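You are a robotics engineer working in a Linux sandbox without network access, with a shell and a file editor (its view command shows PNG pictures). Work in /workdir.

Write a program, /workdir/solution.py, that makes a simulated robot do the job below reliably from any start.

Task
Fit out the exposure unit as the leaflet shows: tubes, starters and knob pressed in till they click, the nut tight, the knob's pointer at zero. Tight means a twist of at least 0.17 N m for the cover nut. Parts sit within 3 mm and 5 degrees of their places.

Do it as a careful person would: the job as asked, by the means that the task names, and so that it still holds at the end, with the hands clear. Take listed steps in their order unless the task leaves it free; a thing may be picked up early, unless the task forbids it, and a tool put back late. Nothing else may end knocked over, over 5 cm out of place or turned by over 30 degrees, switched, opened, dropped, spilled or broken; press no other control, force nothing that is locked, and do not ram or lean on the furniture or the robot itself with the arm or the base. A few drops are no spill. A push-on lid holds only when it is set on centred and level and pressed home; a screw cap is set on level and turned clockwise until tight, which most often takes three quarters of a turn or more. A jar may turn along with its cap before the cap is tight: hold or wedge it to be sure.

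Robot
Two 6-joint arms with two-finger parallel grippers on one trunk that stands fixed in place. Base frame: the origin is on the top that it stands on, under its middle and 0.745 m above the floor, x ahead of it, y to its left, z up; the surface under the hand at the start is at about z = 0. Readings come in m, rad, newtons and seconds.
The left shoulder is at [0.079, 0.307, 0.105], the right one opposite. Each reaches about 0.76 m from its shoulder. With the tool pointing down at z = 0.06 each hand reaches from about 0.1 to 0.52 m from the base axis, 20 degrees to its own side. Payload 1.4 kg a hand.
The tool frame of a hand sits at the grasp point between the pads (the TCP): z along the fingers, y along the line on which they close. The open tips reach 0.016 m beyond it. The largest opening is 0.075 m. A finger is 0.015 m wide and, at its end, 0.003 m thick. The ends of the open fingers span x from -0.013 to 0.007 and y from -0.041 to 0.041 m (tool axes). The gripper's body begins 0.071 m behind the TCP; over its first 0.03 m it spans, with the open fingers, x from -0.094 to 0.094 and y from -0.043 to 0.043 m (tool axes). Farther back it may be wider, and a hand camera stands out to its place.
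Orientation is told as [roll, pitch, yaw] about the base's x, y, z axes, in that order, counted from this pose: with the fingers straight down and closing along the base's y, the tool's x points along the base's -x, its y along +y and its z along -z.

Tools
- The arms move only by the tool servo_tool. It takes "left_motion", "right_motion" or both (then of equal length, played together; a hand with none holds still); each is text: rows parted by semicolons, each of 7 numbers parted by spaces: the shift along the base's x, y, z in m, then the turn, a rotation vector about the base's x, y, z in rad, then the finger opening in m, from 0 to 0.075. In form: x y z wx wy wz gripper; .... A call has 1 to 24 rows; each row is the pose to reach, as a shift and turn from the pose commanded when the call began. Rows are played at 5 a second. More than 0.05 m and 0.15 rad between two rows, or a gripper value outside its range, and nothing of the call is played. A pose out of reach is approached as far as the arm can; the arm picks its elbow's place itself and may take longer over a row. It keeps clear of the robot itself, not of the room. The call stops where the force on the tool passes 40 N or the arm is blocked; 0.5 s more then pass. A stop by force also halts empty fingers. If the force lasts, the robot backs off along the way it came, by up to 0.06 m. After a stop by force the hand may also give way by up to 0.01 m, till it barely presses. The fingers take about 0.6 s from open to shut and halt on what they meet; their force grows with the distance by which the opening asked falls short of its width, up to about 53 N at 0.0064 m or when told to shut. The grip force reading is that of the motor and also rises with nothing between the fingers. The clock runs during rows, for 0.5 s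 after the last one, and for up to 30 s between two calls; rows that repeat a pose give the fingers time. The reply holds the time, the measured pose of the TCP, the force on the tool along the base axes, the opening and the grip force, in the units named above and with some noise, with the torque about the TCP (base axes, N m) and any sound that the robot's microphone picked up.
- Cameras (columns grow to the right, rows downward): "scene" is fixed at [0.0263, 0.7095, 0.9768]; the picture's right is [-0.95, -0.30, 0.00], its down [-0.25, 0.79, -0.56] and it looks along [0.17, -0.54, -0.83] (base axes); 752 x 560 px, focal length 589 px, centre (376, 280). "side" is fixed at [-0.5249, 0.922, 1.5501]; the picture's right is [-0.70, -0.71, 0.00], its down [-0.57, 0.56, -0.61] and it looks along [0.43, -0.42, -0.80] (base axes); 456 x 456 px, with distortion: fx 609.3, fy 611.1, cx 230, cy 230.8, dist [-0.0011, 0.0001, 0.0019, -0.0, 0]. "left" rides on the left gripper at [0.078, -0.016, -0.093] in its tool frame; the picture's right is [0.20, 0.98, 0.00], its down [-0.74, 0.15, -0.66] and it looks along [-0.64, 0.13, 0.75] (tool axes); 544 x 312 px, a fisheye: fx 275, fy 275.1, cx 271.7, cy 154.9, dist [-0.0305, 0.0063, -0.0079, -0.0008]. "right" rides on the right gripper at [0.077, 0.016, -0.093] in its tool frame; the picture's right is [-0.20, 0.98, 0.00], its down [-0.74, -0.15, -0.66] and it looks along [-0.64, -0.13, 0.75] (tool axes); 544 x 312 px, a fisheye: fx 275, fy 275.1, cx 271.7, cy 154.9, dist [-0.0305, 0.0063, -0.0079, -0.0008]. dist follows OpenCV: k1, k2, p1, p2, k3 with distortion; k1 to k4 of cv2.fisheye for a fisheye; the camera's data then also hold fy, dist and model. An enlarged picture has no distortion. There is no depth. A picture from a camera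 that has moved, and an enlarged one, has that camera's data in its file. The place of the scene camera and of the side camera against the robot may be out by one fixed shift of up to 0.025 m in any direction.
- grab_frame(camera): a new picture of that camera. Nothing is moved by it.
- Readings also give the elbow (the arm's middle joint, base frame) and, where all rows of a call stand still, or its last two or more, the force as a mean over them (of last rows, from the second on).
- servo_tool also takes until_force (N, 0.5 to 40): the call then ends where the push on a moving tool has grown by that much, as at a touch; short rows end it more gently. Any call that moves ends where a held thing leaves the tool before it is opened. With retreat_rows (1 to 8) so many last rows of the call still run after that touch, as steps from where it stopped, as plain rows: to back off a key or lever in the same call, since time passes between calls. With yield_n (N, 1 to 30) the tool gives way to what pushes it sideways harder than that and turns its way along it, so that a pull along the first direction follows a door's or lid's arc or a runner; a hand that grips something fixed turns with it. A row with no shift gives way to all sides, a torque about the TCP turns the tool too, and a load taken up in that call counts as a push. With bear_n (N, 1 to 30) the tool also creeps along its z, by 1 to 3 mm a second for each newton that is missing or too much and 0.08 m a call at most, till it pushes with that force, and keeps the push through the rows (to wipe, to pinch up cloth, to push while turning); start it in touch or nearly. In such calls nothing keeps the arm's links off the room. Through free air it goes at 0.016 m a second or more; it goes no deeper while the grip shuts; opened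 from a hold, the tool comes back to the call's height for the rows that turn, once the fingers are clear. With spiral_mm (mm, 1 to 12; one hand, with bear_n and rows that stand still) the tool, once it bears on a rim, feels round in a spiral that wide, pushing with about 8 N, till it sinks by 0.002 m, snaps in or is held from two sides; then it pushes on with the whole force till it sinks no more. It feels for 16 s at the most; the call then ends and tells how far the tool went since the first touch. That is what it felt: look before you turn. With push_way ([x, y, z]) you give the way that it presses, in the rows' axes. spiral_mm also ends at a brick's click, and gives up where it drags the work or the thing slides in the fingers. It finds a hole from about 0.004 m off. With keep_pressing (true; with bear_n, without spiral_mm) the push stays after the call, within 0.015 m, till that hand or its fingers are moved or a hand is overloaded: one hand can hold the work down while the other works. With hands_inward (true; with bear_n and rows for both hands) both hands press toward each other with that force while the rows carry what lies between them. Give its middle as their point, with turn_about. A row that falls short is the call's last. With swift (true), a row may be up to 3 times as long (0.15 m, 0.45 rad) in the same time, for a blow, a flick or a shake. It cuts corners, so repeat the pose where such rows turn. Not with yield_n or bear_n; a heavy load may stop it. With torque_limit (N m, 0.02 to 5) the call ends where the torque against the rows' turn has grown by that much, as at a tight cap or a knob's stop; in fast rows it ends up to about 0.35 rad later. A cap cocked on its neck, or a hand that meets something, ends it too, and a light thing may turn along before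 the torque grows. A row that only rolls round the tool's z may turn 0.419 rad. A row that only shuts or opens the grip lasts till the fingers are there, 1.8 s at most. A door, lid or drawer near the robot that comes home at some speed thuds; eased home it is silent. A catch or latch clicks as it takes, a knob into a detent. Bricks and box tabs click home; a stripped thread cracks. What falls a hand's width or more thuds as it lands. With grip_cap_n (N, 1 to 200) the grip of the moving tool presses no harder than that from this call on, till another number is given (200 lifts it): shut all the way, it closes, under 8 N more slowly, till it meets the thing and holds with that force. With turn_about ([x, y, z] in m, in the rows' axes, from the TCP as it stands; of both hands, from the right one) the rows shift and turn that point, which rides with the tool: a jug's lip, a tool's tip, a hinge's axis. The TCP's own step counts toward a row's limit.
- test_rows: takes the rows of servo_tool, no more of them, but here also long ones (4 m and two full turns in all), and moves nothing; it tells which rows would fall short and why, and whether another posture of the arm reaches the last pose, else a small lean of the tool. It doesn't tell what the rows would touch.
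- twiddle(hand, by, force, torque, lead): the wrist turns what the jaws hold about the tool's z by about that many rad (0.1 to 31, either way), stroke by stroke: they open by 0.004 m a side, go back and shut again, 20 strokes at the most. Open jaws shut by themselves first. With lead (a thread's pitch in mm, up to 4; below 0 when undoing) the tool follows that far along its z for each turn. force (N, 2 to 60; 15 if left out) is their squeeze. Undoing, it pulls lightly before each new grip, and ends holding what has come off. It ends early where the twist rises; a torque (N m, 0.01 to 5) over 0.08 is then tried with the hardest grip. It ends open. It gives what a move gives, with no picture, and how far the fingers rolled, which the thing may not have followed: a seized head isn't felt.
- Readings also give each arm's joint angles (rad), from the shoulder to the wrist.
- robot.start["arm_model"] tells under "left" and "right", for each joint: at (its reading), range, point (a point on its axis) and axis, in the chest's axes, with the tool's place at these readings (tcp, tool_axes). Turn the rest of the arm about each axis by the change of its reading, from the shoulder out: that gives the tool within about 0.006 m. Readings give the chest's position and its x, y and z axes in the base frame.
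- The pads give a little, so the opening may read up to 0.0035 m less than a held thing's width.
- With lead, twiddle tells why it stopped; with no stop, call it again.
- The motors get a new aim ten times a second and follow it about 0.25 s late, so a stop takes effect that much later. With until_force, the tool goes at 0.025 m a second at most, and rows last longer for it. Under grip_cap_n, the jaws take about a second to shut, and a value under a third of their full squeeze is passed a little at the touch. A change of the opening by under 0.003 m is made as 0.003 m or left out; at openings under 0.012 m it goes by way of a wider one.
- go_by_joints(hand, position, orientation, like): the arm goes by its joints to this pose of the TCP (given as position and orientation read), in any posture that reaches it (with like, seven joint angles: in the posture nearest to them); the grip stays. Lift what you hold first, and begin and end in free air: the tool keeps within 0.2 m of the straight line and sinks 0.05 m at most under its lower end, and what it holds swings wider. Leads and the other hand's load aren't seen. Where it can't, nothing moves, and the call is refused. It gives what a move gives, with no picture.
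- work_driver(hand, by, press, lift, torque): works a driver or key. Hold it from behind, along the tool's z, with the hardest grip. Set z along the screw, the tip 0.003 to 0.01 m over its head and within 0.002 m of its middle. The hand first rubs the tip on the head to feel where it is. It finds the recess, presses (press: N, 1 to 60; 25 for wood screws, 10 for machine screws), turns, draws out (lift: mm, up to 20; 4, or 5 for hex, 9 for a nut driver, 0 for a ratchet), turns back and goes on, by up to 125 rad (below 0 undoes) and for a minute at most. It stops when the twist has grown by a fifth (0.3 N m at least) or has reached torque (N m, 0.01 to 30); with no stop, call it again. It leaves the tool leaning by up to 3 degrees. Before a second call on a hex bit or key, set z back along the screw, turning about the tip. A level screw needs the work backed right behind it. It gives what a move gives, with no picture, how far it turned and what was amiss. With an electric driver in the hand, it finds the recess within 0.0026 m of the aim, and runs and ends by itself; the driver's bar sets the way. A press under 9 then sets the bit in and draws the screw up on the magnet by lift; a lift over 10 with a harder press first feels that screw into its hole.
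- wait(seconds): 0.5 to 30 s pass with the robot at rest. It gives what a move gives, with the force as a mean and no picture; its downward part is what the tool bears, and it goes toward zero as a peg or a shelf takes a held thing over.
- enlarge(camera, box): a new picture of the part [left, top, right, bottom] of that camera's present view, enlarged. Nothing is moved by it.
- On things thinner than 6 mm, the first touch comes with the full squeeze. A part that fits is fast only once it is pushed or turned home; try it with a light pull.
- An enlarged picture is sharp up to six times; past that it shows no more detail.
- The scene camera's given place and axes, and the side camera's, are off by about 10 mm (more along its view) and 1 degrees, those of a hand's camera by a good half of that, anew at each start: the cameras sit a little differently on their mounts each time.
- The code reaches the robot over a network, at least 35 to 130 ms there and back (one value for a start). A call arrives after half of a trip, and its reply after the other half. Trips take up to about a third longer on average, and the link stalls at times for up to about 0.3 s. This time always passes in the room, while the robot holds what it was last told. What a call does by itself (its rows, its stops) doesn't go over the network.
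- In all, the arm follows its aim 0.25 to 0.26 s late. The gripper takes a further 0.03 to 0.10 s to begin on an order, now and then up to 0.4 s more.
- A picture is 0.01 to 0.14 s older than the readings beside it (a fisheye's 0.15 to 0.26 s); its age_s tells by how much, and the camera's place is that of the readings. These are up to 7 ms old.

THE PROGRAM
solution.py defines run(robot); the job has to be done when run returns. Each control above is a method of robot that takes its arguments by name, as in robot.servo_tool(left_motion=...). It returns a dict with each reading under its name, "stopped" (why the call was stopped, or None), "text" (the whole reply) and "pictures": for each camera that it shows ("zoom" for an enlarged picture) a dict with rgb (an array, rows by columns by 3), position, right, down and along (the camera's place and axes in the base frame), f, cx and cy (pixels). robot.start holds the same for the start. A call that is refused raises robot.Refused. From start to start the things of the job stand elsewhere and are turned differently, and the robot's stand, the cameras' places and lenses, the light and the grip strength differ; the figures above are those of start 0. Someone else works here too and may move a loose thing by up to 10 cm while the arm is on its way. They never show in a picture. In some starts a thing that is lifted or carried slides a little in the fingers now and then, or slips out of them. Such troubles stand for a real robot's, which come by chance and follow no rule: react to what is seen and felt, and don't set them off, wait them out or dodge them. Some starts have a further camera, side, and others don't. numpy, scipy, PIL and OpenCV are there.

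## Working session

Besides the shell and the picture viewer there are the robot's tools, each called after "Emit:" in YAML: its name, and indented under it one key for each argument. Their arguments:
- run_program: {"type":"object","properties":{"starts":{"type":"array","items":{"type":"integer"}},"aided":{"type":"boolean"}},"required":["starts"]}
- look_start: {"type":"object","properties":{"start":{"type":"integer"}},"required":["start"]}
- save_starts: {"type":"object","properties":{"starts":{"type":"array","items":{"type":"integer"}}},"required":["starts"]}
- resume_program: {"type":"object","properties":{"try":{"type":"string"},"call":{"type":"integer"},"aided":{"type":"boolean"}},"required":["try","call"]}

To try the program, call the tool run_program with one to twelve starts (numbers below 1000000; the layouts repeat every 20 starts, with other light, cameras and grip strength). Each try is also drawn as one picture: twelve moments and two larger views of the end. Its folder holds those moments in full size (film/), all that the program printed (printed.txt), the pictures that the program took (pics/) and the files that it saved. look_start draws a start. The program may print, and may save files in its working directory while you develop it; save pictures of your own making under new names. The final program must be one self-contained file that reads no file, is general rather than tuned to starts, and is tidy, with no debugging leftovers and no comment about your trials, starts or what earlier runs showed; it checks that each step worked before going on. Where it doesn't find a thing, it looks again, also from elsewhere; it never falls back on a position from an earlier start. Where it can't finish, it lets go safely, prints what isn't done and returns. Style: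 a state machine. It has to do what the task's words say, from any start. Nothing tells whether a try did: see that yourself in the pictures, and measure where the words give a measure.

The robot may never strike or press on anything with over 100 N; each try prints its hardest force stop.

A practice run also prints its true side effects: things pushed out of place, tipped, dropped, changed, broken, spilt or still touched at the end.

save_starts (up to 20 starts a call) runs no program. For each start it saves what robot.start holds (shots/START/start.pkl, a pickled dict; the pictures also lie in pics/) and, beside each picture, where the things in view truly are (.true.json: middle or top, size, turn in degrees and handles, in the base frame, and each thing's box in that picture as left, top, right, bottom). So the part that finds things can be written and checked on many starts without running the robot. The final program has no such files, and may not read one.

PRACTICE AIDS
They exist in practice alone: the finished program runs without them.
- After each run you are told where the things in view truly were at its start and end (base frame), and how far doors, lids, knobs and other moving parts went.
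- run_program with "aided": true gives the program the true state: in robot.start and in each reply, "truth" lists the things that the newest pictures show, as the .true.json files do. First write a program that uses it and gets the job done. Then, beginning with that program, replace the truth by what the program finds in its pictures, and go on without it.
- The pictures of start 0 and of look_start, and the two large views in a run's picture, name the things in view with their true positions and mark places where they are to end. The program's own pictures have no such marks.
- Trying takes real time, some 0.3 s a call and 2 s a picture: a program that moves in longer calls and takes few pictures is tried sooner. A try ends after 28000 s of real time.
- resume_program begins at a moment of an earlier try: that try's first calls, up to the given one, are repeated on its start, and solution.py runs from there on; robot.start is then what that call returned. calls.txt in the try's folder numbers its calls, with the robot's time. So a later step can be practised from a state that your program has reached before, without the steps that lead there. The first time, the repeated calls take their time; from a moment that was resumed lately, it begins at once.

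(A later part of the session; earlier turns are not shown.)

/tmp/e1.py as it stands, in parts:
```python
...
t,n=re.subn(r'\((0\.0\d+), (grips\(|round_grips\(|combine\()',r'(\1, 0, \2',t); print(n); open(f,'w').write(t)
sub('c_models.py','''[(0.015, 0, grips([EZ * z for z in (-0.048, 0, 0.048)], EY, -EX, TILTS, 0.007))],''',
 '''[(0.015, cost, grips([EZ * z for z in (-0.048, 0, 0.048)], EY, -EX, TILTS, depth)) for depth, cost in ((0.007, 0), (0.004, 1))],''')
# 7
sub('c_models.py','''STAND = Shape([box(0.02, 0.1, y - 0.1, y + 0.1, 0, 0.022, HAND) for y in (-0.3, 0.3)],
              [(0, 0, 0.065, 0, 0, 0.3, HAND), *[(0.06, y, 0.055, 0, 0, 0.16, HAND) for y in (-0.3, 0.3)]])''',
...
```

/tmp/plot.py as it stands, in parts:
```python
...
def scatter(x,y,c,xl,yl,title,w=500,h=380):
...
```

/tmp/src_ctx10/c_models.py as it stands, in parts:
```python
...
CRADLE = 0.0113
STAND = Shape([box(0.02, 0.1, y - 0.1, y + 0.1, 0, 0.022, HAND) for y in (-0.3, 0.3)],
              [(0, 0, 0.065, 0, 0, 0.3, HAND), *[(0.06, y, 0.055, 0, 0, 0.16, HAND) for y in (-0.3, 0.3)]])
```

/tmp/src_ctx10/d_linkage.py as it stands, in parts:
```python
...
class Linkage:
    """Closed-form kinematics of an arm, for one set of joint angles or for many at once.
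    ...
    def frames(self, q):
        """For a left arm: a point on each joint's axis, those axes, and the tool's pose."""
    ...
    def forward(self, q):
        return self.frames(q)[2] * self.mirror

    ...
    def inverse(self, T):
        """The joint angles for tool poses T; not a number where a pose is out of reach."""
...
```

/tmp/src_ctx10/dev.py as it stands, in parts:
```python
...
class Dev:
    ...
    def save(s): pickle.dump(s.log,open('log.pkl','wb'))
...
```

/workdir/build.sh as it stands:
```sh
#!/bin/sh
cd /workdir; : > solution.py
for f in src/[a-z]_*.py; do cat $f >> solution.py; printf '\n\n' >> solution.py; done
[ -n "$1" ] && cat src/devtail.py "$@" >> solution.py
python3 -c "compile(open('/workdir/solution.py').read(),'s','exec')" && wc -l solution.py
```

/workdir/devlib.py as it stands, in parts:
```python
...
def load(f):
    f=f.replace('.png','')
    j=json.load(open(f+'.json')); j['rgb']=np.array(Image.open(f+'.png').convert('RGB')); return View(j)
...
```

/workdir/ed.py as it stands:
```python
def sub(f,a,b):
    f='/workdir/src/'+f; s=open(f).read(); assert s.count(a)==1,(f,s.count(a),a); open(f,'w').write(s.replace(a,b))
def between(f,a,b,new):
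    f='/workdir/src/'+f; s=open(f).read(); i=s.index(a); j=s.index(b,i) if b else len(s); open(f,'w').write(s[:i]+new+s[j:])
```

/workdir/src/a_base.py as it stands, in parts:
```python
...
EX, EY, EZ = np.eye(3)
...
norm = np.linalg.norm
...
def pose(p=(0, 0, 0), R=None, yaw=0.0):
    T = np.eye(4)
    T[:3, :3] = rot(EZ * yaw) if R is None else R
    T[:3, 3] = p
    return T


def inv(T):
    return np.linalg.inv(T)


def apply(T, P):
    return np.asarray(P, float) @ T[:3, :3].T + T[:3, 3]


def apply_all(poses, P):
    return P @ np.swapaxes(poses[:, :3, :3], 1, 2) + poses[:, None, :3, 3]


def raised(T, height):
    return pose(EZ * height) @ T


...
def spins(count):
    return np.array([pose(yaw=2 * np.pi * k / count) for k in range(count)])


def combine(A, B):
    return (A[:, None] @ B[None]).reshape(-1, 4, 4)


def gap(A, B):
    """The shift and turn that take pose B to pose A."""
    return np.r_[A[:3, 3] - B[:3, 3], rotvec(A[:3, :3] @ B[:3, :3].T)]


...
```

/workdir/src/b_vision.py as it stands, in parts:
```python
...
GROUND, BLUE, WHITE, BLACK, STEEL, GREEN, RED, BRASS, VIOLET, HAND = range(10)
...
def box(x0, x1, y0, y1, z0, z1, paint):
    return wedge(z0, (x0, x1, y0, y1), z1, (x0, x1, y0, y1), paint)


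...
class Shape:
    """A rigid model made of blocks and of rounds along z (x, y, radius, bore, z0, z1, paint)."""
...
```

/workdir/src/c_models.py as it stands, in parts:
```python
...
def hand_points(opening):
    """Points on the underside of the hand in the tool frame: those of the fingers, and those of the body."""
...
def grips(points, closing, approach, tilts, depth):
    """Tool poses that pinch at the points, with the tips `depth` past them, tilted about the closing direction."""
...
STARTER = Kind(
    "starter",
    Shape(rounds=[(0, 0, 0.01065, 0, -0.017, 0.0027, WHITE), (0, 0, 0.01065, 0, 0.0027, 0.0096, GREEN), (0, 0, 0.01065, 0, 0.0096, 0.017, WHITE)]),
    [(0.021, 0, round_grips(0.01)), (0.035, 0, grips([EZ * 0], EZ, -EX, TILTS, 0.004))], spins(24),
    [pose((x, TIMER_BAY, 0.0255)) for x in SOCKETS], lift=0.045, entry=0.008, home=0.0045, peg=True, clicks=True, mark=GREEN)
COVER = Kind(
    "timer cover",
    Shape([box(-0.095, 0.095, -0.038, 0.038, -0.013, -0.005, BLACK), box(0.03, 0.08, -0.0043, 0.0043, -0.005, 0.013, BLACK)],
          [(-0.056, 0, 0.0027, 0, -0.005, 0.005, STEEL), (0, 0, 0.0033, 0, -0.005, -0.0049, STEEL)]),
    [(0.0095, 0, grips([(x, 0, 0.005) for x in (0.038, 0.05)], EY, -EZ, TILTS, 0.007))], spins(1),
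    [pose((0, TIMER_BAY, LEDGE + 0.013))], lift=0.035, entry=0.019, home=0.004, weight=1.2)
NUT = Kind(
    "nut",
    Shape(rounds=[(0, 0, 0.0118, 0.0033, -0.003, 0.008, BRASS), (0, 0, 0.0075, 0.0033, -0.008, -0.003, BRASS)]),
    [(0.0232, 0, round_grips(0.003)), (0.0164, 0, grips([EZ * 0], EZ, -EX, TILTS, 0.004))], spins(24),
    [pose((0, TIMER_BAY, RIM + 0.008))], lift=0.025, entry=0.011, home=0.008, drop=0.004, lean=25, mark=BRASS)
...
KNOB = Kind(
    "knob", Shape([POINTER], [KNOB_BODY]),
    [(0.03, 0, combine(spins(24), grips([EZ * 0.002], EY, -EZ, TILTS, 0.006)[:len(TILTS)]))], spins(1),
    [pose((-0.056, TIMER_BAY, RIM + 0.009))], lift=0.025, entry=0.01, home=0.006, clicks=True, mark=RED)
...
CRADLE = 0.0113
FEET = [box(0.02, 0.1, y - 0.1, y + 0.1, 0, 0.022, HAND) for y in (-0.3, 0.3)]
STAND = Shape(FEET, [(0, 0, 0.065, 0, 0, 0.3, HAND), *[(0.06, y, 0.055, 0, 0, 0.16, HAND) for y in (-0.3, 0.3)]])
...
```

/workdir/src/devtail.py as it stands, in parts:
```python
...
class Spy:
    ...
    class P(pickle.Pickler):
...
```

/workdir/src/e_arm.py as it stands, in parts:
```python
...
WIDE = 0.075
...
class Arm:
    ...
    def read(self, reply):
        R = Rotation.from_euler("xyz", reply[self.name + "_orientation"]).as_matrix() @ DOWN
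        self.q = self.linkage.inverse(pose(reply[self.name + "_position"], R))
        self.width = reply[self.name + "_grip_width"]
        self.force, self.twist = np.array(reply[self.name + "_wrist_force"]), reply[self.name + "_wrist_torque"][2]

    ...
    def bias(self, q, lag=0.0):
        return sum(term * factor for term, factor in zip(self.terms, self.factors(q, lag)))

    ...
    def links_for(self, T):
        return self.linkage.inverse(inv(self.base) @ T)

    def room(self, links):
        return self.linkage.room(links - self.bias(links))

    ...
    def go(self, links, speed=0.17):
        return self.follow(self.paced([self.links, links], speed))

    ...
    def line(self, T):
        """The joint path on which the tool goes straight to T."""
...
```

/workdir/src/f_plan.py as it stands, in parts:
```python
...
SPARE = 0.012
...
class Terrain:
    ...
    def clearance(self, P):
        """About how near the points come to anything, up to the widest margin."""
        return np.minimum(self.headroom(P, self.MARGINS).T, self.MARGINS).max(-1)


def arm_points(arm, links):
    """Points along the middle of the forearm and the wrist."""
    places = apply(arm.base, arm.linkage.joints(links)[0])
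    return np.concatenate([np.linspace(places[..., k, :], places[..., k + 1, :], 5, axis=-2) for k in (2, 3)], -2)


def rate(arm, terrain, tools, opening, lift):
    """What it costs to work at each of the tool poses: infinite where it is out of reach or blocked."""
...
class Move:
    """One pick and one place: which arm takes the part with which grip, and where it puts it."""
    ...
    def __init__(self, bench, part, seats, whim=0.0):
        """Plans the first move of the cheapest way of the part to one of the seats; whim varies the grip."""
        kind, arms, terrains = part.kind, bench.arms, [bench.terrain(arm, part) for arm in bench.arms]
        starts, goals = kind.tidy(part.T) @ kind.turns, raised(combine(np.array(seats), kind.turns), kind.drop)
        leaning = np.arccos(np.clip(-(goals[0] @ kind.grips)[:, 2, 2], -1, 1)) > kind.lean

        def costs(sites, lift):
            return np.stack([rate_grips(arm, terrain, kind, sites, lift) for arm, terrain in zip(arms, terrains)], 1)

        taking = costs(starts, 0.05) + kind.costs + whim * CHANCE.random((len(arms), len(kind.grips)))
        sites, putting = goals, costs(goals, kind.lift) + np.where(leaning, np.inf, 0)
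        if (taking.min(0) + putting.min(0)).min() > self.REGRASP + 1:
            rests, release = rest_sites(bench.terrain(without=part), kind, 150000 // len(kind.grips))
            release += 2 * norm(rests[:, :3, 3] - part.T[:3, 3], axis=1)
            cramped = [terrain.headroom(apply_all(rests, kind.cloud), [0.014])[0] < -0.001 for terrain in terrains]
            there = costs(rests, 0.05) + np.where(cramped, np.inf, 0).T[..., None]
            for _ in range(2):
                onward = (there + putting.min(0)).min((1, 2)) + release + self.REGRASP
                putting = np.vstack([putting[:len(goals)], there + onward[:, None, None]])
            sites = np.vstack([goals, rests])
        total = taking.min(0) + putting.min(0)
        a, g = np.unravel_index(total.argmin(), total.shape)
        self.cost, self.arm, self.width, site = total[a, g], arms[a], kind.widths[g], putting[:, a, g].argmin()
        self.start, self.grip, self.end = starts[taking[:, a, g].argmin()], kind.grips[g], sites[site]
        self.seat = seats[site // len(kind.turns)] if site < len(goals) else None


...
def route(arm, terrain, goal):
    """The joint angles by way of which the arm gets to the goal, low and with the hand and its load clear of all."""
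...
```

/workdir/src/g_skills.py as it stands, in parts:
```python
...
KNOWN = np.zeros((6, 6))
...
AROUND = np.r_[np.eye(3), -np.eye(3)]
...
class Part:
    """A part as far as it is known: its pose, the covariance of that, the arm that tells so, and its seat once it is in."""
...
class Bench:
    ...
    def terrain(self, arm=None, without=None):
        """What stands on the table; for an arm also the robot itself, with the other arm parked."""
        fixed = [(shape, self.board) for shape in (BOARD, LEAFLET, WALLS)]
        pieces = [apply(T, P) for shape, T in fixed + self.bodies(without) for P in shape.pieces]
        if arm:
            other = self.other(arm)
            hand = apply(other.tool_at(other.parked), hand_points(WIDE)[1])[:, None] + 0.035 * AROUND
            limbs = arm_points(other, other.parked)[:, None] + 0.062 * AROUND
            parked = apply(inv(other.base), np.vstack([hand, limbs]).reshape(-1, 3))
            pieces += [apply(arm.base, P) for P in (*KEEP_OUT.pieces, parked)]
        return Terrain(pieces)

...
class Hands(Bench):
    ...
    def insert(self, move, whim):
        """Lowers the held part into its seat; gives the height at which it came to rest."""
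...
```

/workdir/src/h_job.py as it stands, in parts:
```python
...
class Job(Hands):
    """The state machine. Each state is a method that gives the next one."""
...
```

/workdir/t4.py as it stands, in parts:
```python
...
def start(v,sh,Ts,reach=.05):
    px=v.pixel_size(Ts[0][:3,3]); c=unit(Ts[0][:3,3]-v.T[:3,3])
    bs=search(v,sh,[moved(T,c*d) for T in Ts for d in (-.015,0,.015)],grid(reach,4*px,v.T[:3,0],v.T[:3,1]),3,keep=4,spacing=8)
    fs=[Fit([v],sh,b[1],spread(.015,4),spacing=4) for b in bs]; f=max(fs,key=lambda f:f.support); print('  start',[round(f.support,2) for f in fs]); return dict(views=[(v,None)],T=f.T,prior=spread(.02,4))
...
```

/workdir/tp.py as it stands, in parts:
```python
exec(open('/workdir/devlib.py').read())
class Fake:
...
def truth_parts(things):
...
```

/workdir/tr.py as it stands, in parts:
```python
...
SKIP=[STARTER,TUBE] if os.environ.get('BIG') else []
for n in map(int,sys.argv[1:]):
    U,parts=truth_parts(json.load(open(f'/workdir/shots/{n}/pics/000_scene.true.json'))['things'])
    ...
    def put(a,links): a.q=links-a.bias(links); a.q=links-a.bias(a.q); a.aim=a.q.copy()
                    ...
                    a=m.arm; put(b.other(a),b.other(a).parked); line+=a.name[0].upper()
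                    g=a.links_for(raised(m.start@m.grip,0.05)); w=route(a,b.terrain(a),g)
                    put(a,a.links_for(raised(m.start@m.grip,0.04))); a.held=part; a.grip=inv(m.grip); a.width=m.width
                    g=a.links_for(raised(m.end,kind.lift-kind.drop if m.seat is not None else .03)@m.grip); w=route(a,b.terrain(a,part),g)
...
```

View /workdir/shots/12/pics/000_scene.png

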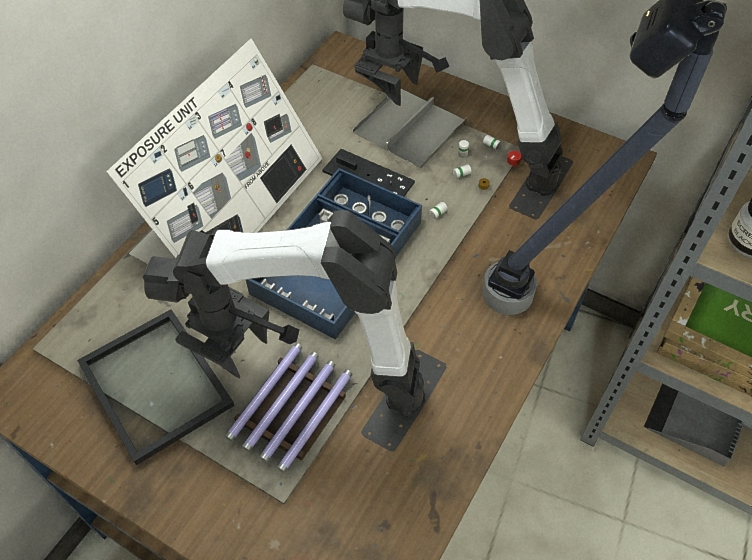

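```bash
cd /workdir && cat > /tmp/trows3.py <<'EOF'
__name__='x'
exec(open('/tmp/trows.py').read())
from scipy.optimize import minimize
# mirror everything into a left arm; samples: ok / hit, with kind
data=[]
for name,path,k,why,oq in S:
    a=L if name=='left' else R
    if k is not None and (k<5 or 'joint' in why):
        ok=path[4:max(k,4)]
        for q in ok[-1:]: data.append((q,0,a.side,oq))
        continue
    for q in (path[-1:] if k is None else path[k-1:k]): data.append((q,0,a.side,oq))
    if k is not None: data.append((path[k],1 if 'body' in why else 2,a.side,oq))
Q=np.array([d[0] for d in data]); Y=np.array([d[1] for d in data]); SD=np.array([d[2] for d in data]); OQ=np.array([d[3] for d in data])
pts,axes,T=L.linkage.frames(Q)
pickle.dump((Q,Y,SD,OQ,pts,T),open('/tmp/self.pkl','wb'))
print(np.bincount(Y), L.linkage.foot, R.linkage.foot)
import matplotlib; matplotlib.use('Agg'); import matplotlib.pyplot as plt
fig,ax=plt.subplots(2,3,figsize=(18,11))
H=np.vstack([fingers,body]); P=apply_all(T,H)
for j,(c,nm) in enumerate((((0,0),'mast'),((0.06,0.3),'own'))):
    d=norm(P[...,:2]-c,axis=2); i=d.argmin(1); n=np.arange(len(P)); near=P[n,i]; sel=d.min(1)<0.14
    for y,col in ((0,'g'),(1,'r')):
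        s=sel&(Y==y)
        ax[j,0].scatter(d.min(1)[s],near[s,2],c=col,s=12); ax[j,1].scatter(near[s,0],near[s,1],c=col,s=12); 
        ax[j,2].scatter(d.min(1)[s],H[i][s,2]+np.random.rand(s.sum())*0.004,c=col,s=12)
    ax[j,1].set_aspect('equal'); ax[j,0].set_title(nm+' r,z'); ax[j,2].set_title('r, tool z of the point')
plt.tight_layout(); plt.savefig('/tmp/self.png',dpi=70)
EOF
python3 /tmp/trows3.py
```

```text
Counter({('right', 'every row is in reach'): 215, ('left', 'every row is in reach'): 178, ('right', "the arm would meet the robot's body"): 99, ('left', "the arm would meet the robot's body"): 79, ('left', 'the arm would meet the other arm'): 39, ('left', 'joint 6 at its end (1 is at the shoulder)'): 20, ('right', 'the arm would meet the other arm'): 16, ('left', 'joint 4 at its end (1 is at the shoulder)'): 10, ('left', 'joint 4, 6 at its end (1 is at the shoulder)'): 4})
[626 178  55] [0.0599 0.3001 0.1049] [0.0599 0.2999 0.1049]Traceback (most recent call last):
  File "/tmp/trows3.py", line 18, in <module>
    import matplotlib; matplotlib.use('Agg'); import matplotlib.pyplot as plt
    ^^^^^^^^^^^^^^^^^
ModuleNotFoundError: No module named 'matplotlib'
```

```bash
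cd /workdir && cat > /tmp/trows4.py <<'EOF'
exec(open('/workdir/devlib.py').read())
Q,Y,SD,OQ,pts,T=pickle.load(open('/tmp/self.pkl','rb'))
fingers,body=hand_points(WIDE)
H=np.vstack([fingers,body]); P=apply_all(T,H)
def plot(x,y,c,xr,yr,title):
    im=np.full((480,480,3),255,np.uint8)
    for g in np.arange(-0.4,0.5,0.02):
        u=int((g-xr[0])/(xr[1]-xr[0])*480); v=int(480-(g-yr[0])/(yr[1]-yr[0])*480); col=(150,150,150) if abs(g*10-round(g*10))<1e-6 else (225,225,225)
        cv2.line(im,(u,0),(u,480),col); cv2.line(im,(0,v),(480,v),col)
    for a,b,k in zip(x,y,c): cv2.circle(im,(int((a-xr[0])/(xr[1]-xr[0])*480),int(480-(b-yr[0])/(yr[1]-yr[0])*480)),2,(220,0,0) if k else (0,160,0),-1)
    cv2.putText(im,title,(5,15),0,0.5,(0,0,0)); return im
ims=[]
for c,nm in (((0,0),'mast'),((0.06,0.3),'own')):
    d=norm(P[...,:2]-c,axis=2); i=d.argmin(1); n=np.arange(len(P)); near=P[n,i]; s=(d.min(1)<0.14)&(Y<2); dm=d.min(1)
    ims+=[plot(dm[s],near[s,2],Y[s],(0,0.15),(-0.05,0.3),nm+' r,z'),plot(near[s,0]-c[0],near[s,1]-c[1],Y[s],(-0.15,0.15),(-0.15,0.15),'xy'),plot(dm[s],H[i][s,2]+np.random.rand(s.sum())*0.004,Y[s],(0,0.15),(-0.12,0.03),'r, tool z')]
Image.fromarray(np.vstack([np.hstack(ims[:3]),np.hstack(ims[3:])])).save('/tmp/self.png')
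EOF
python3 /tmp/trows4.py
```

```text
(no output)
```

View /tmp/self.png

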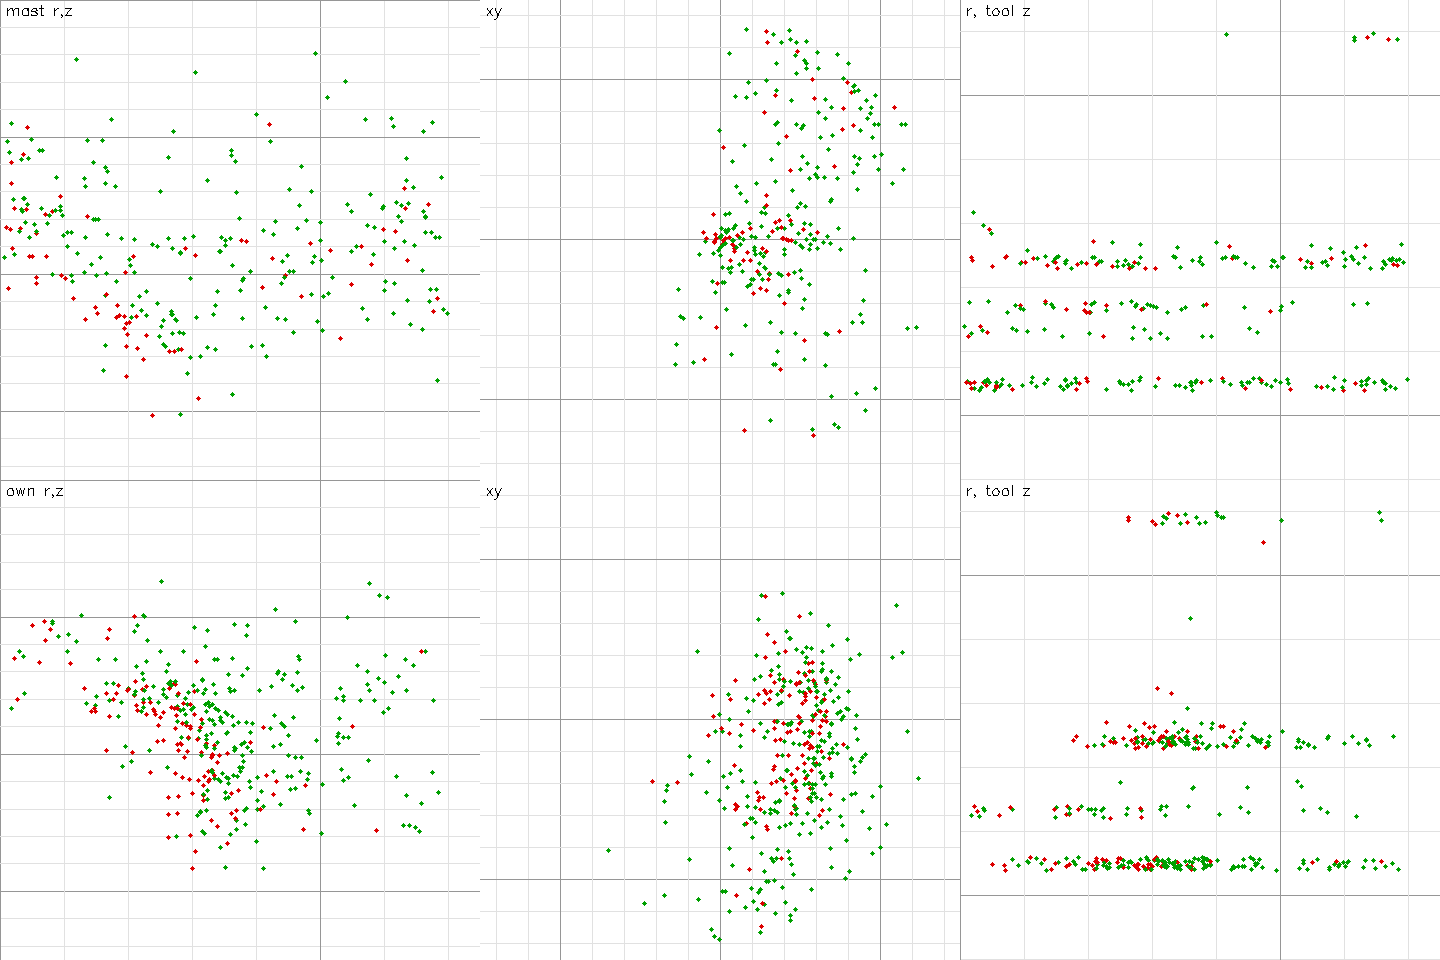

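```bash
cd /workdir && cat > /tmp/trows5.py <<'EOF'
exec(open('/workdir/devlib.py').read())
from scipy.optimize import minimize
Q,Y,SD,OQ,pts,T=pickle.load(open('/tmp/self.pkl','rb'))
st=pickle.load(open('/workdir/shots/0/start.pkl','rb'))
LK=Linkage(st['arm_model']['left'],np.array(st['chest position']),1)
def seg(P,a,b):
    d=b-a; t=np.clip(((P-a)*d).sum(-1)/(d*d).sum(-1),0,1); return norm(P-a-t[...,None]*d,axis=-1)
def hand(T,pts):
    tips=np.array([(x,s*0.04,z) for s in(-1,1) for x,z in ((0,0.016),(-0.015,-0.01))]+[(x,s*0.05,-0.045) for s in (-1,1) for x in (0.006,-0.06)])
    rail=np.array(list(itertools.product((-0.092,-0.04,0.012),(-0.052,0,0.052),(-0.068,-0.095))))
    cam=np.array([(0.08,y,-0.076) for y in (-0.03,0,0.03)]+[(0.094,y,-0.092) for y in (-0.03,0,0.03)])
    limb=np.concatenate([np.linspace(pts[:,k],pts[:,k+1],4,axis=1) for k in (2,3)]+[np.linspace(pts[:,4],apply_all(T,np.array([(-0.044,0,-0.1)]))[:,0],3,axis=1)],1)
    G=[apply_all(T,g) for g in (tips,rail,cam)]+[limb]
    return np.concatenate(G,1),np.concatenate([np.full(g.shape[1],i) for i,g in enumerate(G)])
P,grp=hand(T,pts)
def body(p):
    m=np.r_[0,p[0:3]][grp]
    own=seg(P,np.array([0.06,0.3,0]),np.array([0.06+p[3],0.3,p[4]]))-p[5]
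    mast=np.minimum(seg(P,np.array([0,0,-0.05]),np.array([0,0,p[6]]))-p[7],seg(P,np.array([p[8],0,0.05]),np.array([p[9],0,0.35]))-p[10])
    oth=seg(P,np.array([0.06,-0.3,0]),np.array([0.06+p[3],-0.3,p[4]]))-p[5]
    return (np.minimum(np.minimum(own,mast),oth)-m).min(1)
s=Y<2
def loss(p): d=body(p)[s]; return np.logaddexp(0,np.where(Y[s]==1,d,-d)/0.002).sum()
p=np.array([0,0,0.04,0,0.1,0.07,0.03,0.06,0,-0.1,0.035])
for _ in range(3): p=minimize(loss,p,method='Powell',options=dict(xtol=1e-3,ftol=1e-4,direc=np.eye(len(p))*0.01)).x
d=body(p); print(p,loss(p))
print('refused: d pct',np.percentile(d[Y==1],[50,80,90,95,99,100]),' accepted: pct',np.percentile(d[Y==0],[0,1,5,10,20]))
for k in np.argsort(-d*(Y==1))[:8]: print(d[k],T[k,:3,3],Q[k])
op,_,oT=LK.frames(OQ); OP,ogrp=hand(oT,op); OP=OP*(1,-1,1)
D=norm(P[:,:,None]-OP[:,None],axis=-1)
def oth(p):
    m=np.r_[p[0:4]]; return (D-m[grp][:,None]-m[ogrp][None]).min((1,2))
s2=Y!=1
def loss2(p): d=oth(p)[s2]; return np.logaddexp(0,np.where(Y[s2]==2,d,-d)/0.002).sum()
p2=minimize(loss2,np.array([0.015,0.015,0.015,0.05]),method='Powell',options=dict(direc=np.eye(4)*0.01)).x
d=oth(p2); print(p2,loss2(p2)); print('refused: d pct',np.percentile(d[Y==2],[50,80,90,95,99,100]),' accepted: pct',np.percentile(d[Y==0],[0,1,5,10,20]))
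for k in np.argsort(-d*(Y==2))[:5]: print(d[k],T[k,:3,3],Q[k])
EOF
time python3 /tmp/trows5.py
```

```text
[-0.0075 -0.0127 -0.0636  0.0045  0.0865  0.0746  0.0487  0.0565  0.0185 -0.0771  0.0248] 572.6230661930517
refused: d pct [-0.0025  0.0073  0.0138  0.0186  0.0317  0.0382]  accepted: pct [-0.0289 -0.0147 -0.0039 -0.0003  0.0046]
0.0381917448323683 [ 0.2144 -0.1927  0.0152] [ 1.4387  0.5594  1.8607 -0.095   1.9065 -0.935 ]
0.032983356318088825 [0.1354 0.0627 0.035 ] [ 1.4769 -0.4534  2.6582  0.2823  1.8791 -0.0587]
0.031294648849009815 [ 0.0696 -0.1449  0.0409] [1.4535 0.6524 1.293  1.0645 1.5548 1.1286]
0.029421998387030412 [0.0885 0.1546 0.015 ] [ 1.4168 -0.2212  2.464   1.0175  1.8512  1.2461]
0.022157065086416947 [0.1162 0.1686 0.0251] [ 0.6533 -0.2805  2.535   1.0519  1.3974  1.2829]
0.02210179343551741 [ 0.1347 -0.1497  0.0278] [1.4908 0.8661 0.9778 1.2412 1.9786 0.7428]
0.022067690221343347 [0.2105 0.2466 0.0546] [ 1.1056 -0.3107  2.5456  1.0829  2.0384 -1.1419]
0.021646603474807555 [0.1149 0.1731 0.0403] [ 0.8556 -0.1153  2.3457  1.2725  1.5839  1.4987]
[ 0.0036 -0.0361  0.0134  0.0659] 668.2913723429266
refused: d pct [0.0104 0.0206 0.0341 0.0672 0.0911 0.0978]  accepted: pct [-0.0417 -0.0201 -0.0022  0.0133  0.0381]
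0.0978026981890199 [ 0.23   -0.2384  0.0292] [1.2849 0.8075 1.1459 0.759  1.8949 1.6198]
0.08531672230978082 [ 0.2437 -0.2796  0.0334] [1.2524 1.0061 0.7828 0.8752 1.7892 1.5698]
0.06805420951091914 [ 0.2174 -0.3007  0.042 ] [1.2954 0.9444 0.9174 0.7235 1.7581 1.7228]
0.06685459792684106 [ 0.2469 -0.2936  0.0461] [1.2738 1.0386 0.6952 0.8019 1.8342 1.1153]
0.06639924297282634 [ 0.1252 -0.1542  0.0334] [ 1.5956  0.6827  1.3295  0.8975  1.8726 -0.7014]
real	0m23.050s
user	0m20.983s
sys	0m2.254s
```

```bash
cd /workdir && python3 - <<'EOF'
import sys; sys.path.insert(0,'/workdir')
from ed import *
between('c_models.py','FEET = [',None,'''STAND = Shape([box(0.02, 0.1, y - 0.1, y + 0.1, 0, 0.022, HAND) for y in (-0.3, 0.3)],
              [(0, 0, 0.068, 0, 0, 0.3, HAND), *[(0.06, y, 0.07, 0, 0, 0.17, HAND) for y in (-0.3, 0.3)]])
''')
sub('g_skills.py','KEEP_OUT.pieces','STAND.pieces')
sub('g_skills.py','+ 0.035 * AROUND\n','+ 0.018 * AROUND\n')
sub('g_skills.py','+ 0.062 * AROUND\n','+ 0.054 * AROUND\n')
sub('f_plan.py','kind.cloud), [0.014])[0] < -0.001','kind.cloud), [0.008])[0] < -0.001')
s=open('/workdir/tr.py').read()
s=s.replace("for n in map(int,sys.argv[1:]):","PATHS=[]\nfor n in map(int,sys.argv[1:]):")
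s=s.replace("w=route(a,b.terrain(a),g)\n","put(a,a.parked); w=route(a,b.terrain(a),g); p0=[a.links]+w+[a.links_for(m.start@m.grip)]\n")
s=s.replace("                    hi=max(","                    PATHS.append((n,kind.name,a.name,m.width,[q-a.bias(q) for q in p0+[a.links]+w+[a.links_for(m.end@m.grip)]],len(p0)))\n                    hi=max(")
s+="pickle.dump(PATHS,open('/tmp/paths_%s.pkl'%sys.argv[1],'wb'))\n"
open('/workdir/tr.py','w').write(s)
EOF
(time python3 tr.py 0 1 2 3 4 5 6 7 8 9 > /tmp/tr_a.txt & python3 tr.py 10 11 12 13 14 15 16 17 18 19 > /tmp/tr_b.txt; wait; cat /tmp/tr_a.txt /tmp/tr_b.txt)
```

```text
 0 | ref R15/3/21 | tub L10/2/8 L10/2/8 L12/2/8 L12/3/8 | sta R11/3/24R13/2/7 R12/2/8 R18/2/23R13/2/8 R11/3/23R12/2/7 | tim R12/3/8 | nut R12/2/14 | kno R10/1/15 | pan L21/3/14
 1 | ref R14/2/21 | tub L10/2/8 L10/2/8 L12/2/8 L12/3/8 | sta R11/3/8R14/3/24R12/3/7 R6/2/24R9/2/24R13/2/4 R14/2/24R13/2/8 R6/1/30R14/2/26R11/2/7 | tim R12/3/8 | nut L12/3/14 | kno R18/3/15 | pan L21/3/21
 2 | ref R11/3/8L11/2/8 | tub L12/2/8 L12/2/8 L15/2/8 L10/3/8 | sta R8/2/24L11/3/7 R14/3/24R12/2/8 R9/3/29R14/2/8 R18/3/24R13/2/7 | tim R12/3/8 | nut L14/2/14 | kno R12/2/15 | pan L19/3/14
 3 | ref L21/3/8 | tub L12/2/8 L12/2/8 L10/3/8 L10/3/8 | sta L11/2/14R8/2/16L13/2/7 L13/2/4 L13/2/8 R11/2/23L13/2/7 | tim L12/3/8 | nut R5/1/24R10/3/24L9/1/14 | kno R12/2/15 | pan L12/2/14
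 4 | ref R13/2/8L17/3/8 | tub L12/2/8 L12/2/8 L15/2/8 L10/3/8 | sta L14/3/19L16/2/7 R6/1/24R7/2/24R13/2/4 R11/2/21R14/2/8 R11/3/24L16/2/7 | tim L13/3/16 | nut L12/3/14 | kno R11/1/15 | pan L9/2/-15
 5 | ref R8/2/22L21/3/21 | tub L12/2/8 L12/2/8 L10/3/8 L10/3/8 | sta L14/2/14L12/3/7 L7/2/23L13/2/4 R7/2/20L13/2/8 R13/2/23L13/2/7 | tim L12/3/8 | nut R10/2/23L12/2/14 | kno L11/2/15 | pan L12/4/22
 6 | ref R6/2/24L15/4/21 | tub L12/2/8 L12/2/8 L10/3/8 L11/3/8 | sta L11/3/23L13/4/14L12/3/7 R11/2/23R13/2/4 R9/2/24L13/2/8 R6/1/30R8/2/30L13/2/7 | tim L12/3/8 | nut L12/2/14 | kno L11/2/15 | pan L11/3/17
 7 | ref R12/2/21 | tub L10/2/8 L11/2/8 L12/2/8 L12/3/8 | sta R7/1/24R6/1/25R13/2/7 R9/2/24R12/3/4 R12/2/8 R6/1/20R12/2/7 | tim R12/3/8 | nut R12/3/14 | kno R11/2/15 | pan L11/2/22
 8 | ref R11/3/8L11/2/8 | tub L12/2/8 L12/2/8 L15/2/8 L10/3/8 | sta R8/2/24R11/3/24L12/3/7 R13/2/4 R14/2/8 R18/3/24R12/2/7 | tim R12/3/8 | nut L14/2/14 | kno R11/2/15 | pan L21/3/11
 9 | ref R12/4/21 | tub L10/2/8 L11/2/8 L12/2/8 L12/3/8 | sta L18/3/24L14/3/8 R6/1/24R11/3/24R13/2/7 R13/2/8 R11/2/24R14/3/7 | tim R12/3/8 | nut R14/2/14 | kno R11/2/15 | pan L19/3/22
10 | ref R12/3/20 | tub L10/2/8 L11/2/8 L12/2/8 L12/3/8 | sta R18/3/14R12/3/7 R13/2/4 R13/2/8 R14/2/26R13/2/7 | tim R12/3/8 | nut R13/3/14 | kno R11/2/15 | pan L17/2/22
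11 | ref R6/2/14L12/4/18 | tub L12/2/8 L12/2/8 L10/3/8 L10/3/8 | sta R10/2/14L12/3/7 R9/2/24L13/2/4 L13/2/8 R9/2/24L13/2/7 | tim L12/3/8 | nut L12/2/14 | kno L17/2/15 | pan L18/4/8
12 | ref R17/3/14 | tub L10/2/8 L10/2/8 L12/2/8 L12/3/8 | sta R11/2/24R12/3/7 R11/2/24R14/2/24R13/2/4 R14/2/8 R18/3/24R11/2/7 | tim R12/3/8 | nut R10/2/14 | kno L!!ot reach there | pan L17/2/22
13 | ref R18/3/14 | tub L10/2/8 L10/2/8 L12/2/8 L12/3/8 | sta R6/1/23R12/3/7 R9/2/24R12/3/8 R14/3/24R13/2/8 R11/3/24R12/2/7 | tim R12/3/8 | nut R11/2/14 | kno L!!ot reach there | pan L21/3/22
14 | ref R13/2/21 | tub L10/2/8 L10/2/8 L12/2/8 L12/3/8 | sta R8/2/19R9/2/25R13/2/7 R14/2/24R11/3/8 R11/2/19R13/2/8 R11/3/30R12/2/7 | tim R12/3/8 | nut R12/3/14 | kno R9/2/8 | pan L15/4/22
15 | ref R8/2/14L21/3/14 | tub L12/2/8 L12/2/8 L10/3/8 L10/3/8 | sta L13/3/14L12/3/7 L13/2/4 L13/2/8 R!!as no free way | tim L12/3/8 | nut R6/1/22R9/2/27L14/2/14 | kno L11/2/15 | pan L10/2/-15
16 | ref R11/3/14L11/3/14 | tub L12/2/8 L12/2/8 L10/3/8 L10/3/8 | sta L13/3/18L11/3/7 L13/3/4 R6/1/14L13/2/8 R11/3/24L13/2/7 | tim L12/3/8 | nut L12/2/14 | kno R11/2/15 | pan L22/3/12
17 | ref R13/3/14L11/3/14 | tub L12/2/8 L12/2/8 L10/3/8 L10/3/8 | sta L18/3/8L12/3/7 L13/2/4 R7/2/19R6/1/27L16/2/8 R9/2/24L13/2/7 | tim L12/3/8 | nut L12/2/14 | kno L11/2/15 | pan L10/2/-15
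18 | ref R14/4/18 | tub L10/2/8 L10/2/8 L12/2/8 L12/3/8 | sta R8/2/24R8/2/14R12/3/7 R11/3/24R13/3/4 R19/3/24R14/3/8 R6/1/21R12/2/7 | tim R12/3/8 | nut R10/2/14 | kno R10/1/14 | pan L18/4/-15
19 | ref R10/2/24L15/3/14 | tub L12/2/8 L12/2/8 L10/3/8 L10/3/8 | sta L6/1/24R11/3/25L11/3/7 R14/2/24L13/3/4 L13/2/8 R7/1/24L13/2/7 | tim L12/3/16 | nut R8/3/24L12/3/14 | kno L15/2/15 | pan L14/2/22
real	5m5.227s
user	4m55.062s
sys	0m3.350s
```

```bash
cd /workdir && cat > /tmp/t21.py <<'EOF'
exec(open('/workdir/tp.py').read().split("if __name__")[0])
out=[]
for n in (12,13):
    U,parts=truth_parts(json.load(open(f'/workdir/shots/{n}/pics/000_scene.true.json'))['things'])
    b=Job(Fake(n)); b.parts=[Part(k,T,KNOWN,None) for k,T in parts if k is KNOB]; part=b.parts[0]
    for a in b.arms: a.base=pose(-U)
    a=b.arms[1]; t=b.terrain(None,part)
    G=combine(spins(24), grips([EZ * 0.002], EY, -EZ, np.arange(-72,73,8), 0.006)[:19])
    tools=part.T@G; c=rate(a,t,tools,0.042,0.05)
    f,bd=hand_points(0.042); sh=np.array([0.06,-0.3])-U[:2]
    rf=norm(apply_all(tools,f)[...,:2]-sh,axis=2).min(1); rb=norm(apply_all(tools,bd)[...,:2]-sh,axis=2).min(1)
    ok=np.flatnonzero(np.isfinite(c))
    print(n,len(ok), 'left', np.isfinite(rate(b.arms[0],t,tools,0.042,0.05)).sum())
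    for k in ok[np.argsort(-np.minimum(rf,rb)[ok])][:14]: print('  c %.1f rf %.3f rb %.3f tilt %.0f'%(c[k],rf[k],rb[k],np.degrees(np.arccos(-tools[k,2,2]))),a.links_for(tools[k]).round(2))
    for k in ok: out.append((n,c[k],rf[k],rb[k],a.linkage.inverse(inv(a.base)@raised(tools[k],0.05)),a.linkage.inverse(inv(a.base)@tools[k])))
pickle.dump(out,open('/tmp/knob_grips.pkl','wb'))
n=15
U,parts=truth_parts(json.load(open(f'/workdir/shots/{n}/pics/000_scene.true.json'))['things'])
b=Job(Fake(n)); b.parts=[Part(k,T,KNOWN,None) for k,T in parts if k in (STARTER,NUT,KNOB,COVER)]
for a in b.arms: a.base=pose(-U); a.q=a.parked-a.bias(a.parked); a.aim=a.q.copy()
part=[p for p in b.parts if p.kind is STARTER][3]; m=Move(b,part,STARTER.seats[3:]); a=m.arm; print(m.cost,a.name,m.start[:3,3],m.end[:3,3],(m.start@m.grip)[:3,2])
t=b.terrain(a)
for h in (0,0.02,0.05,0.08,0.12):
    X=raised(m.start@m.grip,h); l=a.links_for(X); print(h,l.round(2),[t.clearance(apply(X,P)) for P in hand_points(WIDE)],t.clearance(arm_points(a,l)))
X=a.tool; print([t.clearance(apply(X,P)) for P in hand_points(WIDE)],t.clearance(arm_points(a,a.links)))
EOF
python3 /tmp/t21.py
```

```text
12 127 left 5
  c 3.6 rf 0.062 rb 0.062 tilt 40 [-0.71  0.25  2.34  1.24  1.42  0.18]
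  c 2.0 rf 0.074 rb 0.056 tilt 32 [-0.21  0.13  2.35  1.21  1.6  -0.04]
  c 2.7 rf 0.059 rb 0.056 tilt 40 [-0.88  0.21  2.39  1.22  1.37  0.25]
  c 2.0 rf 0.074 rb 0.056 tilt 32 [-0.37  0.13  2.35  1.21  1.54  0.04]
  c 2.0 rf 0.057 rb 0.052 tilt 40 [-1.06  0.16  2.45  1.19  1.32  0.32]
  c 1.8 rf 0.056 rb 0.052 tilt 40 [-1.25  0.1   2.51  1.17  1.27  0.38]
  c 1.4 rf 0.053 rb 0.052 tilt 32 [ 0.63 -0.07  2.55  1.15  1.84 -0.45]
  c 1.4 rf 0.052 rb 0.051 tilt 32 [-1.2  -0.07  2.56  1.15  1.3   0.46]
  c 1.9 rf 0.068 rb 0.051 tilt 32 [-0.04  0.12  2.37  1.21  1.65 -0.13]
  c 1.9 rf 0.068 rb 0.050 tilt 32 [-0.53  0.12  2.37  1.21  1.49  0.13]
  c 1.0 rf 0.053 rb 0.047 tilt 16 [-0.91 -0.34  2.58  1.14  1.42  0.54]
  c 1.0 rf 0.053 rb 0.047 tilt 16 [ 0.34 -0.34  2.58  1.14  1.72 -0.54]
  c 1.2 rf 0.057 rb 0.047 tilt 24 [-0.98 -0.17  2.54  1.15  1.38  0.45]
  c 1.4 rf 0.057 rb 0.046 tilt 32 [-1.03 -0.    2.49  1.17  1.34  0.38]
13 145 left 13
  c 2.1 rf 0.088 rb 0.070 tilt 32 [ 0.31  0.18  2.3   1.22  1.59 -0.03]
  c 2.1 rf 0.086 rb 0.068 tilt 32 [0.16 0.18 2.3  1.22 1.53 0.06]
  c 1.9 rf 0.082 rb 0.064 tilt 32 [ 0.47  0.17  2.31  1.22  1.65 -0.12]
  c 1.2 rf 0.066 rb 0.064 tilt 32 [ 1.09 -0.03  2.51  1.14  1.86 -0.49]
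  c 1.8 rf 0.080 rb 0.062 tilt 32 [0.01 0.16 2.32 1.21 1.47 0.16]
  c 1.3 rf 0.070 rb 0.060 tilt 32 [-0.46  0.02  2.47  1.15  1.31  0.44]
  c 1.0 rf 0.068 rb 0.060 tilt 24 [-0.4  -0.14  2.52  1.13  1.35  0.52]
  c 1.3 rf 0.070 rb 0.058 tilt 32 [ 0.93  0.04  2.45  1.16  1.81 -0.4 ]
  c 1.2 rf 0.061 rb 0.058 tilt 32 [-0.62 -0.06  2.54  1.14  1.27  0.53]
  c 1.6 rf 0.076 rb 0.058 tilt 32 [ 0.62  0.14  2.34  1.2   1.7  -0.22]
  c 1.5 rf 0.075 rb 0.057 tilt 32 [-0.14  0.13  2.36  1.2   1.42  0.25]
  c 0.8 rf 0.063 rb 0.057 tilt 16 [-0.33 -0.3   2.56  1.12  1.41  0.61]
  c 1.0 rf 0.070 rb 0.056 tilt 24 [ 0.88 -0.12  2.49  1.13  1.77 -0.48]
  c 1.0 rf 0.061 rb 0.056 tilt 24 [ 1.03 -0.19  2.55  1.13  1.81 -0.59]
7.459945038512433 right [-0.096 -0.433  0.011] [-0.0316 -0.3306  0.0182] [ 0.5985  0.0629 -0.7986]
0 [ 0.65 -0.45  2.64  0.38  1.89  0.45] [np.float64(0.0033959323108588464), np.float64(0.024)] 0.05
0.02 [ 0.65 -0.49  2.57  0.48  1.89  0.45] [np.float64(0.004), np.float64(0.024)] 0.05
0.05 [ 0.65 -0.52  2.46  0.62  1.89  0.45] [np.float64(0.018395932161847248), np.float64(0.024)] 0.05
0.08 [ 0.65 -0.53  2.35  0.75  1.89  0.45] [np.float64(0.04839593216184725), np.float64(0.024)] 0.05
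0.12 [ 0.65 -0.52  2.19  0.9   1.89  0.45] [np.float64(0.05), np.float64(0.024)] 0.05
[np.float64(0.05), np.float64(0.04897940355555783)] 0.05
```

```bash
cd /workdir && cat > expH.py <<'EOF'
def run(robot):
    job = Job(robot); out = []; arms = {a.name: a for a in job.arms}
    for arm in job.arms: arm.go(arm.parked)
    def test(arm, pts, opening):
        start = arm.linkage.forward(arm.aim + arm.brace); pts = np.array([arm.aim, *pts])
        L = np.r_[0, np.cumsum(np.abs(np.diff(pts, axis=0)).sum(1) + 0.15)]
        marks = np.unique(np.r_[L[1:], np.linspace(0, L[-1], 26 - len(pts))[1:-1]])
        path = np.stack([np.interp(marks, L, c) for c in pts.T], 1)
        rows = [(*gap(X, start), opening) for X in arm.linkage.forward(path)]
        text = "; ".join(" ".join(f"{value:.5f}" for value in row) for row in rows)
        try: r = robot.test_rows(**{arm.name + "_motion": text})['text']
        except robot.Refused as e: r = 'REFUSED ' + str(e)
        return path, r
    for n, c, rf, rb, up, down in pickle.load(open('/tmp/knob_grips.pkl', 'rb')):
        a = arms['right']; far = a.linkage.inverse(pose((0.09, 0, 0.03)) @ a.linkage.forward(up))
        out.append(('knob', n, c, rf, rb, down, *test(a, [far if a.linkage.room(far) > 0 else a.parked, up, down], 0.042)))
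    for f in ('/tmp/paths_0.pkl', '/tmp/paths_10.pkl'):
        for n, kind, name, width, path, k in pickle.load(open(f, 'rb')):
            if kind == 'tube' and n > 4: continue
            out.append(('pick', n, kind, name, *test(arms[name], path[1:k], width + SPARE)))
            out.append(('carry', n, kind, name, *test(arms[name], path[1:k - 2] + path[k:], width + SPARE)))
    pickle.dump(out, open('rows.pkl', 'wb'))
EOF
./build.sh expH.py
```

```text
2167 solution.py
```

Emit:
run_program:
  starts: [0]
  aided: true

```text
start 0: the program ran to its end; ended at 106 s after 856 calls; force stops 0; side effects: none; picture: runs/018_start0/film.png
truly, at the start (base frame, m): reflector middle [0.472, -0.3, 0.021], turned -106.0 degrees; timer cover middle [0.39, -0.117, 0.022], turned -90.0 degrees; framed pane middle [0.506, 0.464, 0.018], turned -87.0 degrees; cover nut middle [0.177, -0.223, 0.017], turned 39.0 degrees; timer knob middle [0.198, -0.288, 0.018], turned -22.0 degrees; ultraviolet tube middle [0.166, 0.425, 0.028], turned -90.0 degrees; lamp starter middle [0.289, -0.208, 0.02], turned -168.0 degrees; ultraviolet tube middle [0.202, 0.425, 0.028], turned -90.0 degrees; lamp starter middle [0.245, -0.229, 0.027], turned -90.0 degrees; ultraviolet tube middle [0.238, 0.425, 0.028], turned -90.0 degrees; lamp starter middle [0.248, -0.268, 0.02], turned -114.0 degrees; ultraviolet tube middle [0.274, 0.425, 0.028], turned -90.0 degrees; lamp starter middle [0.233, -0.361, 0.02], turned 162.0 degrees; tube rest middle [0.22, 0.425, 0.018], turned -90.0 degrees; exposure unit job board middle [0.42, 0.1, 0.005], turned -90.0 degrees; exposure unit middle [0.33, 0.1, 0.042], turned -90.0 degrees
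truly, at the end (base frame, m): reflector middle [0.472, -0.3, 0.021], turned -106.0 degrees; timer cover middle [0.39, -0.117, 0.022], turned -90.0 degrees; framed pane middle [0.506, 0.464, 0.018], turned -87.0 degrees; cover nut middle [0.177, -0.223, 0.017], turned 39.0 degrees; timer knob middle [0.198, -0.288, 0.018], turned -22.0 degrees; ultraviolet tube middle [0.166, 0.425, 0.028], turned -90.0 degrees; lamp starter middle [0.289, -0.208, 0.02], turned -168.0 degrees; ultraviolet tube middle [0.202, 0.425, 0.028], turned -90.0 degrees; lamp starter middle [0.245, -0.229, 0.027], turned -90.0 degrees; ultraviolet tube middle [0.238, 0.425, 0.028], turned -90.0 degrees; lamp starter middle [0.248, -0.268, 0.02], turned -114.0 degrees; ultraviolet tube middle [0.274, 0.425, 0.028], turned -90.0 degrees; lamp starter middle [0.233, -0.361, 0.02], turned 162.0 degrees; tube rest middle [0.22, 0.425, 0.018], turned -90.0 degrees; exposure unit middle [0.33, 0.1, 0.042], turned -90.0 degrees
```

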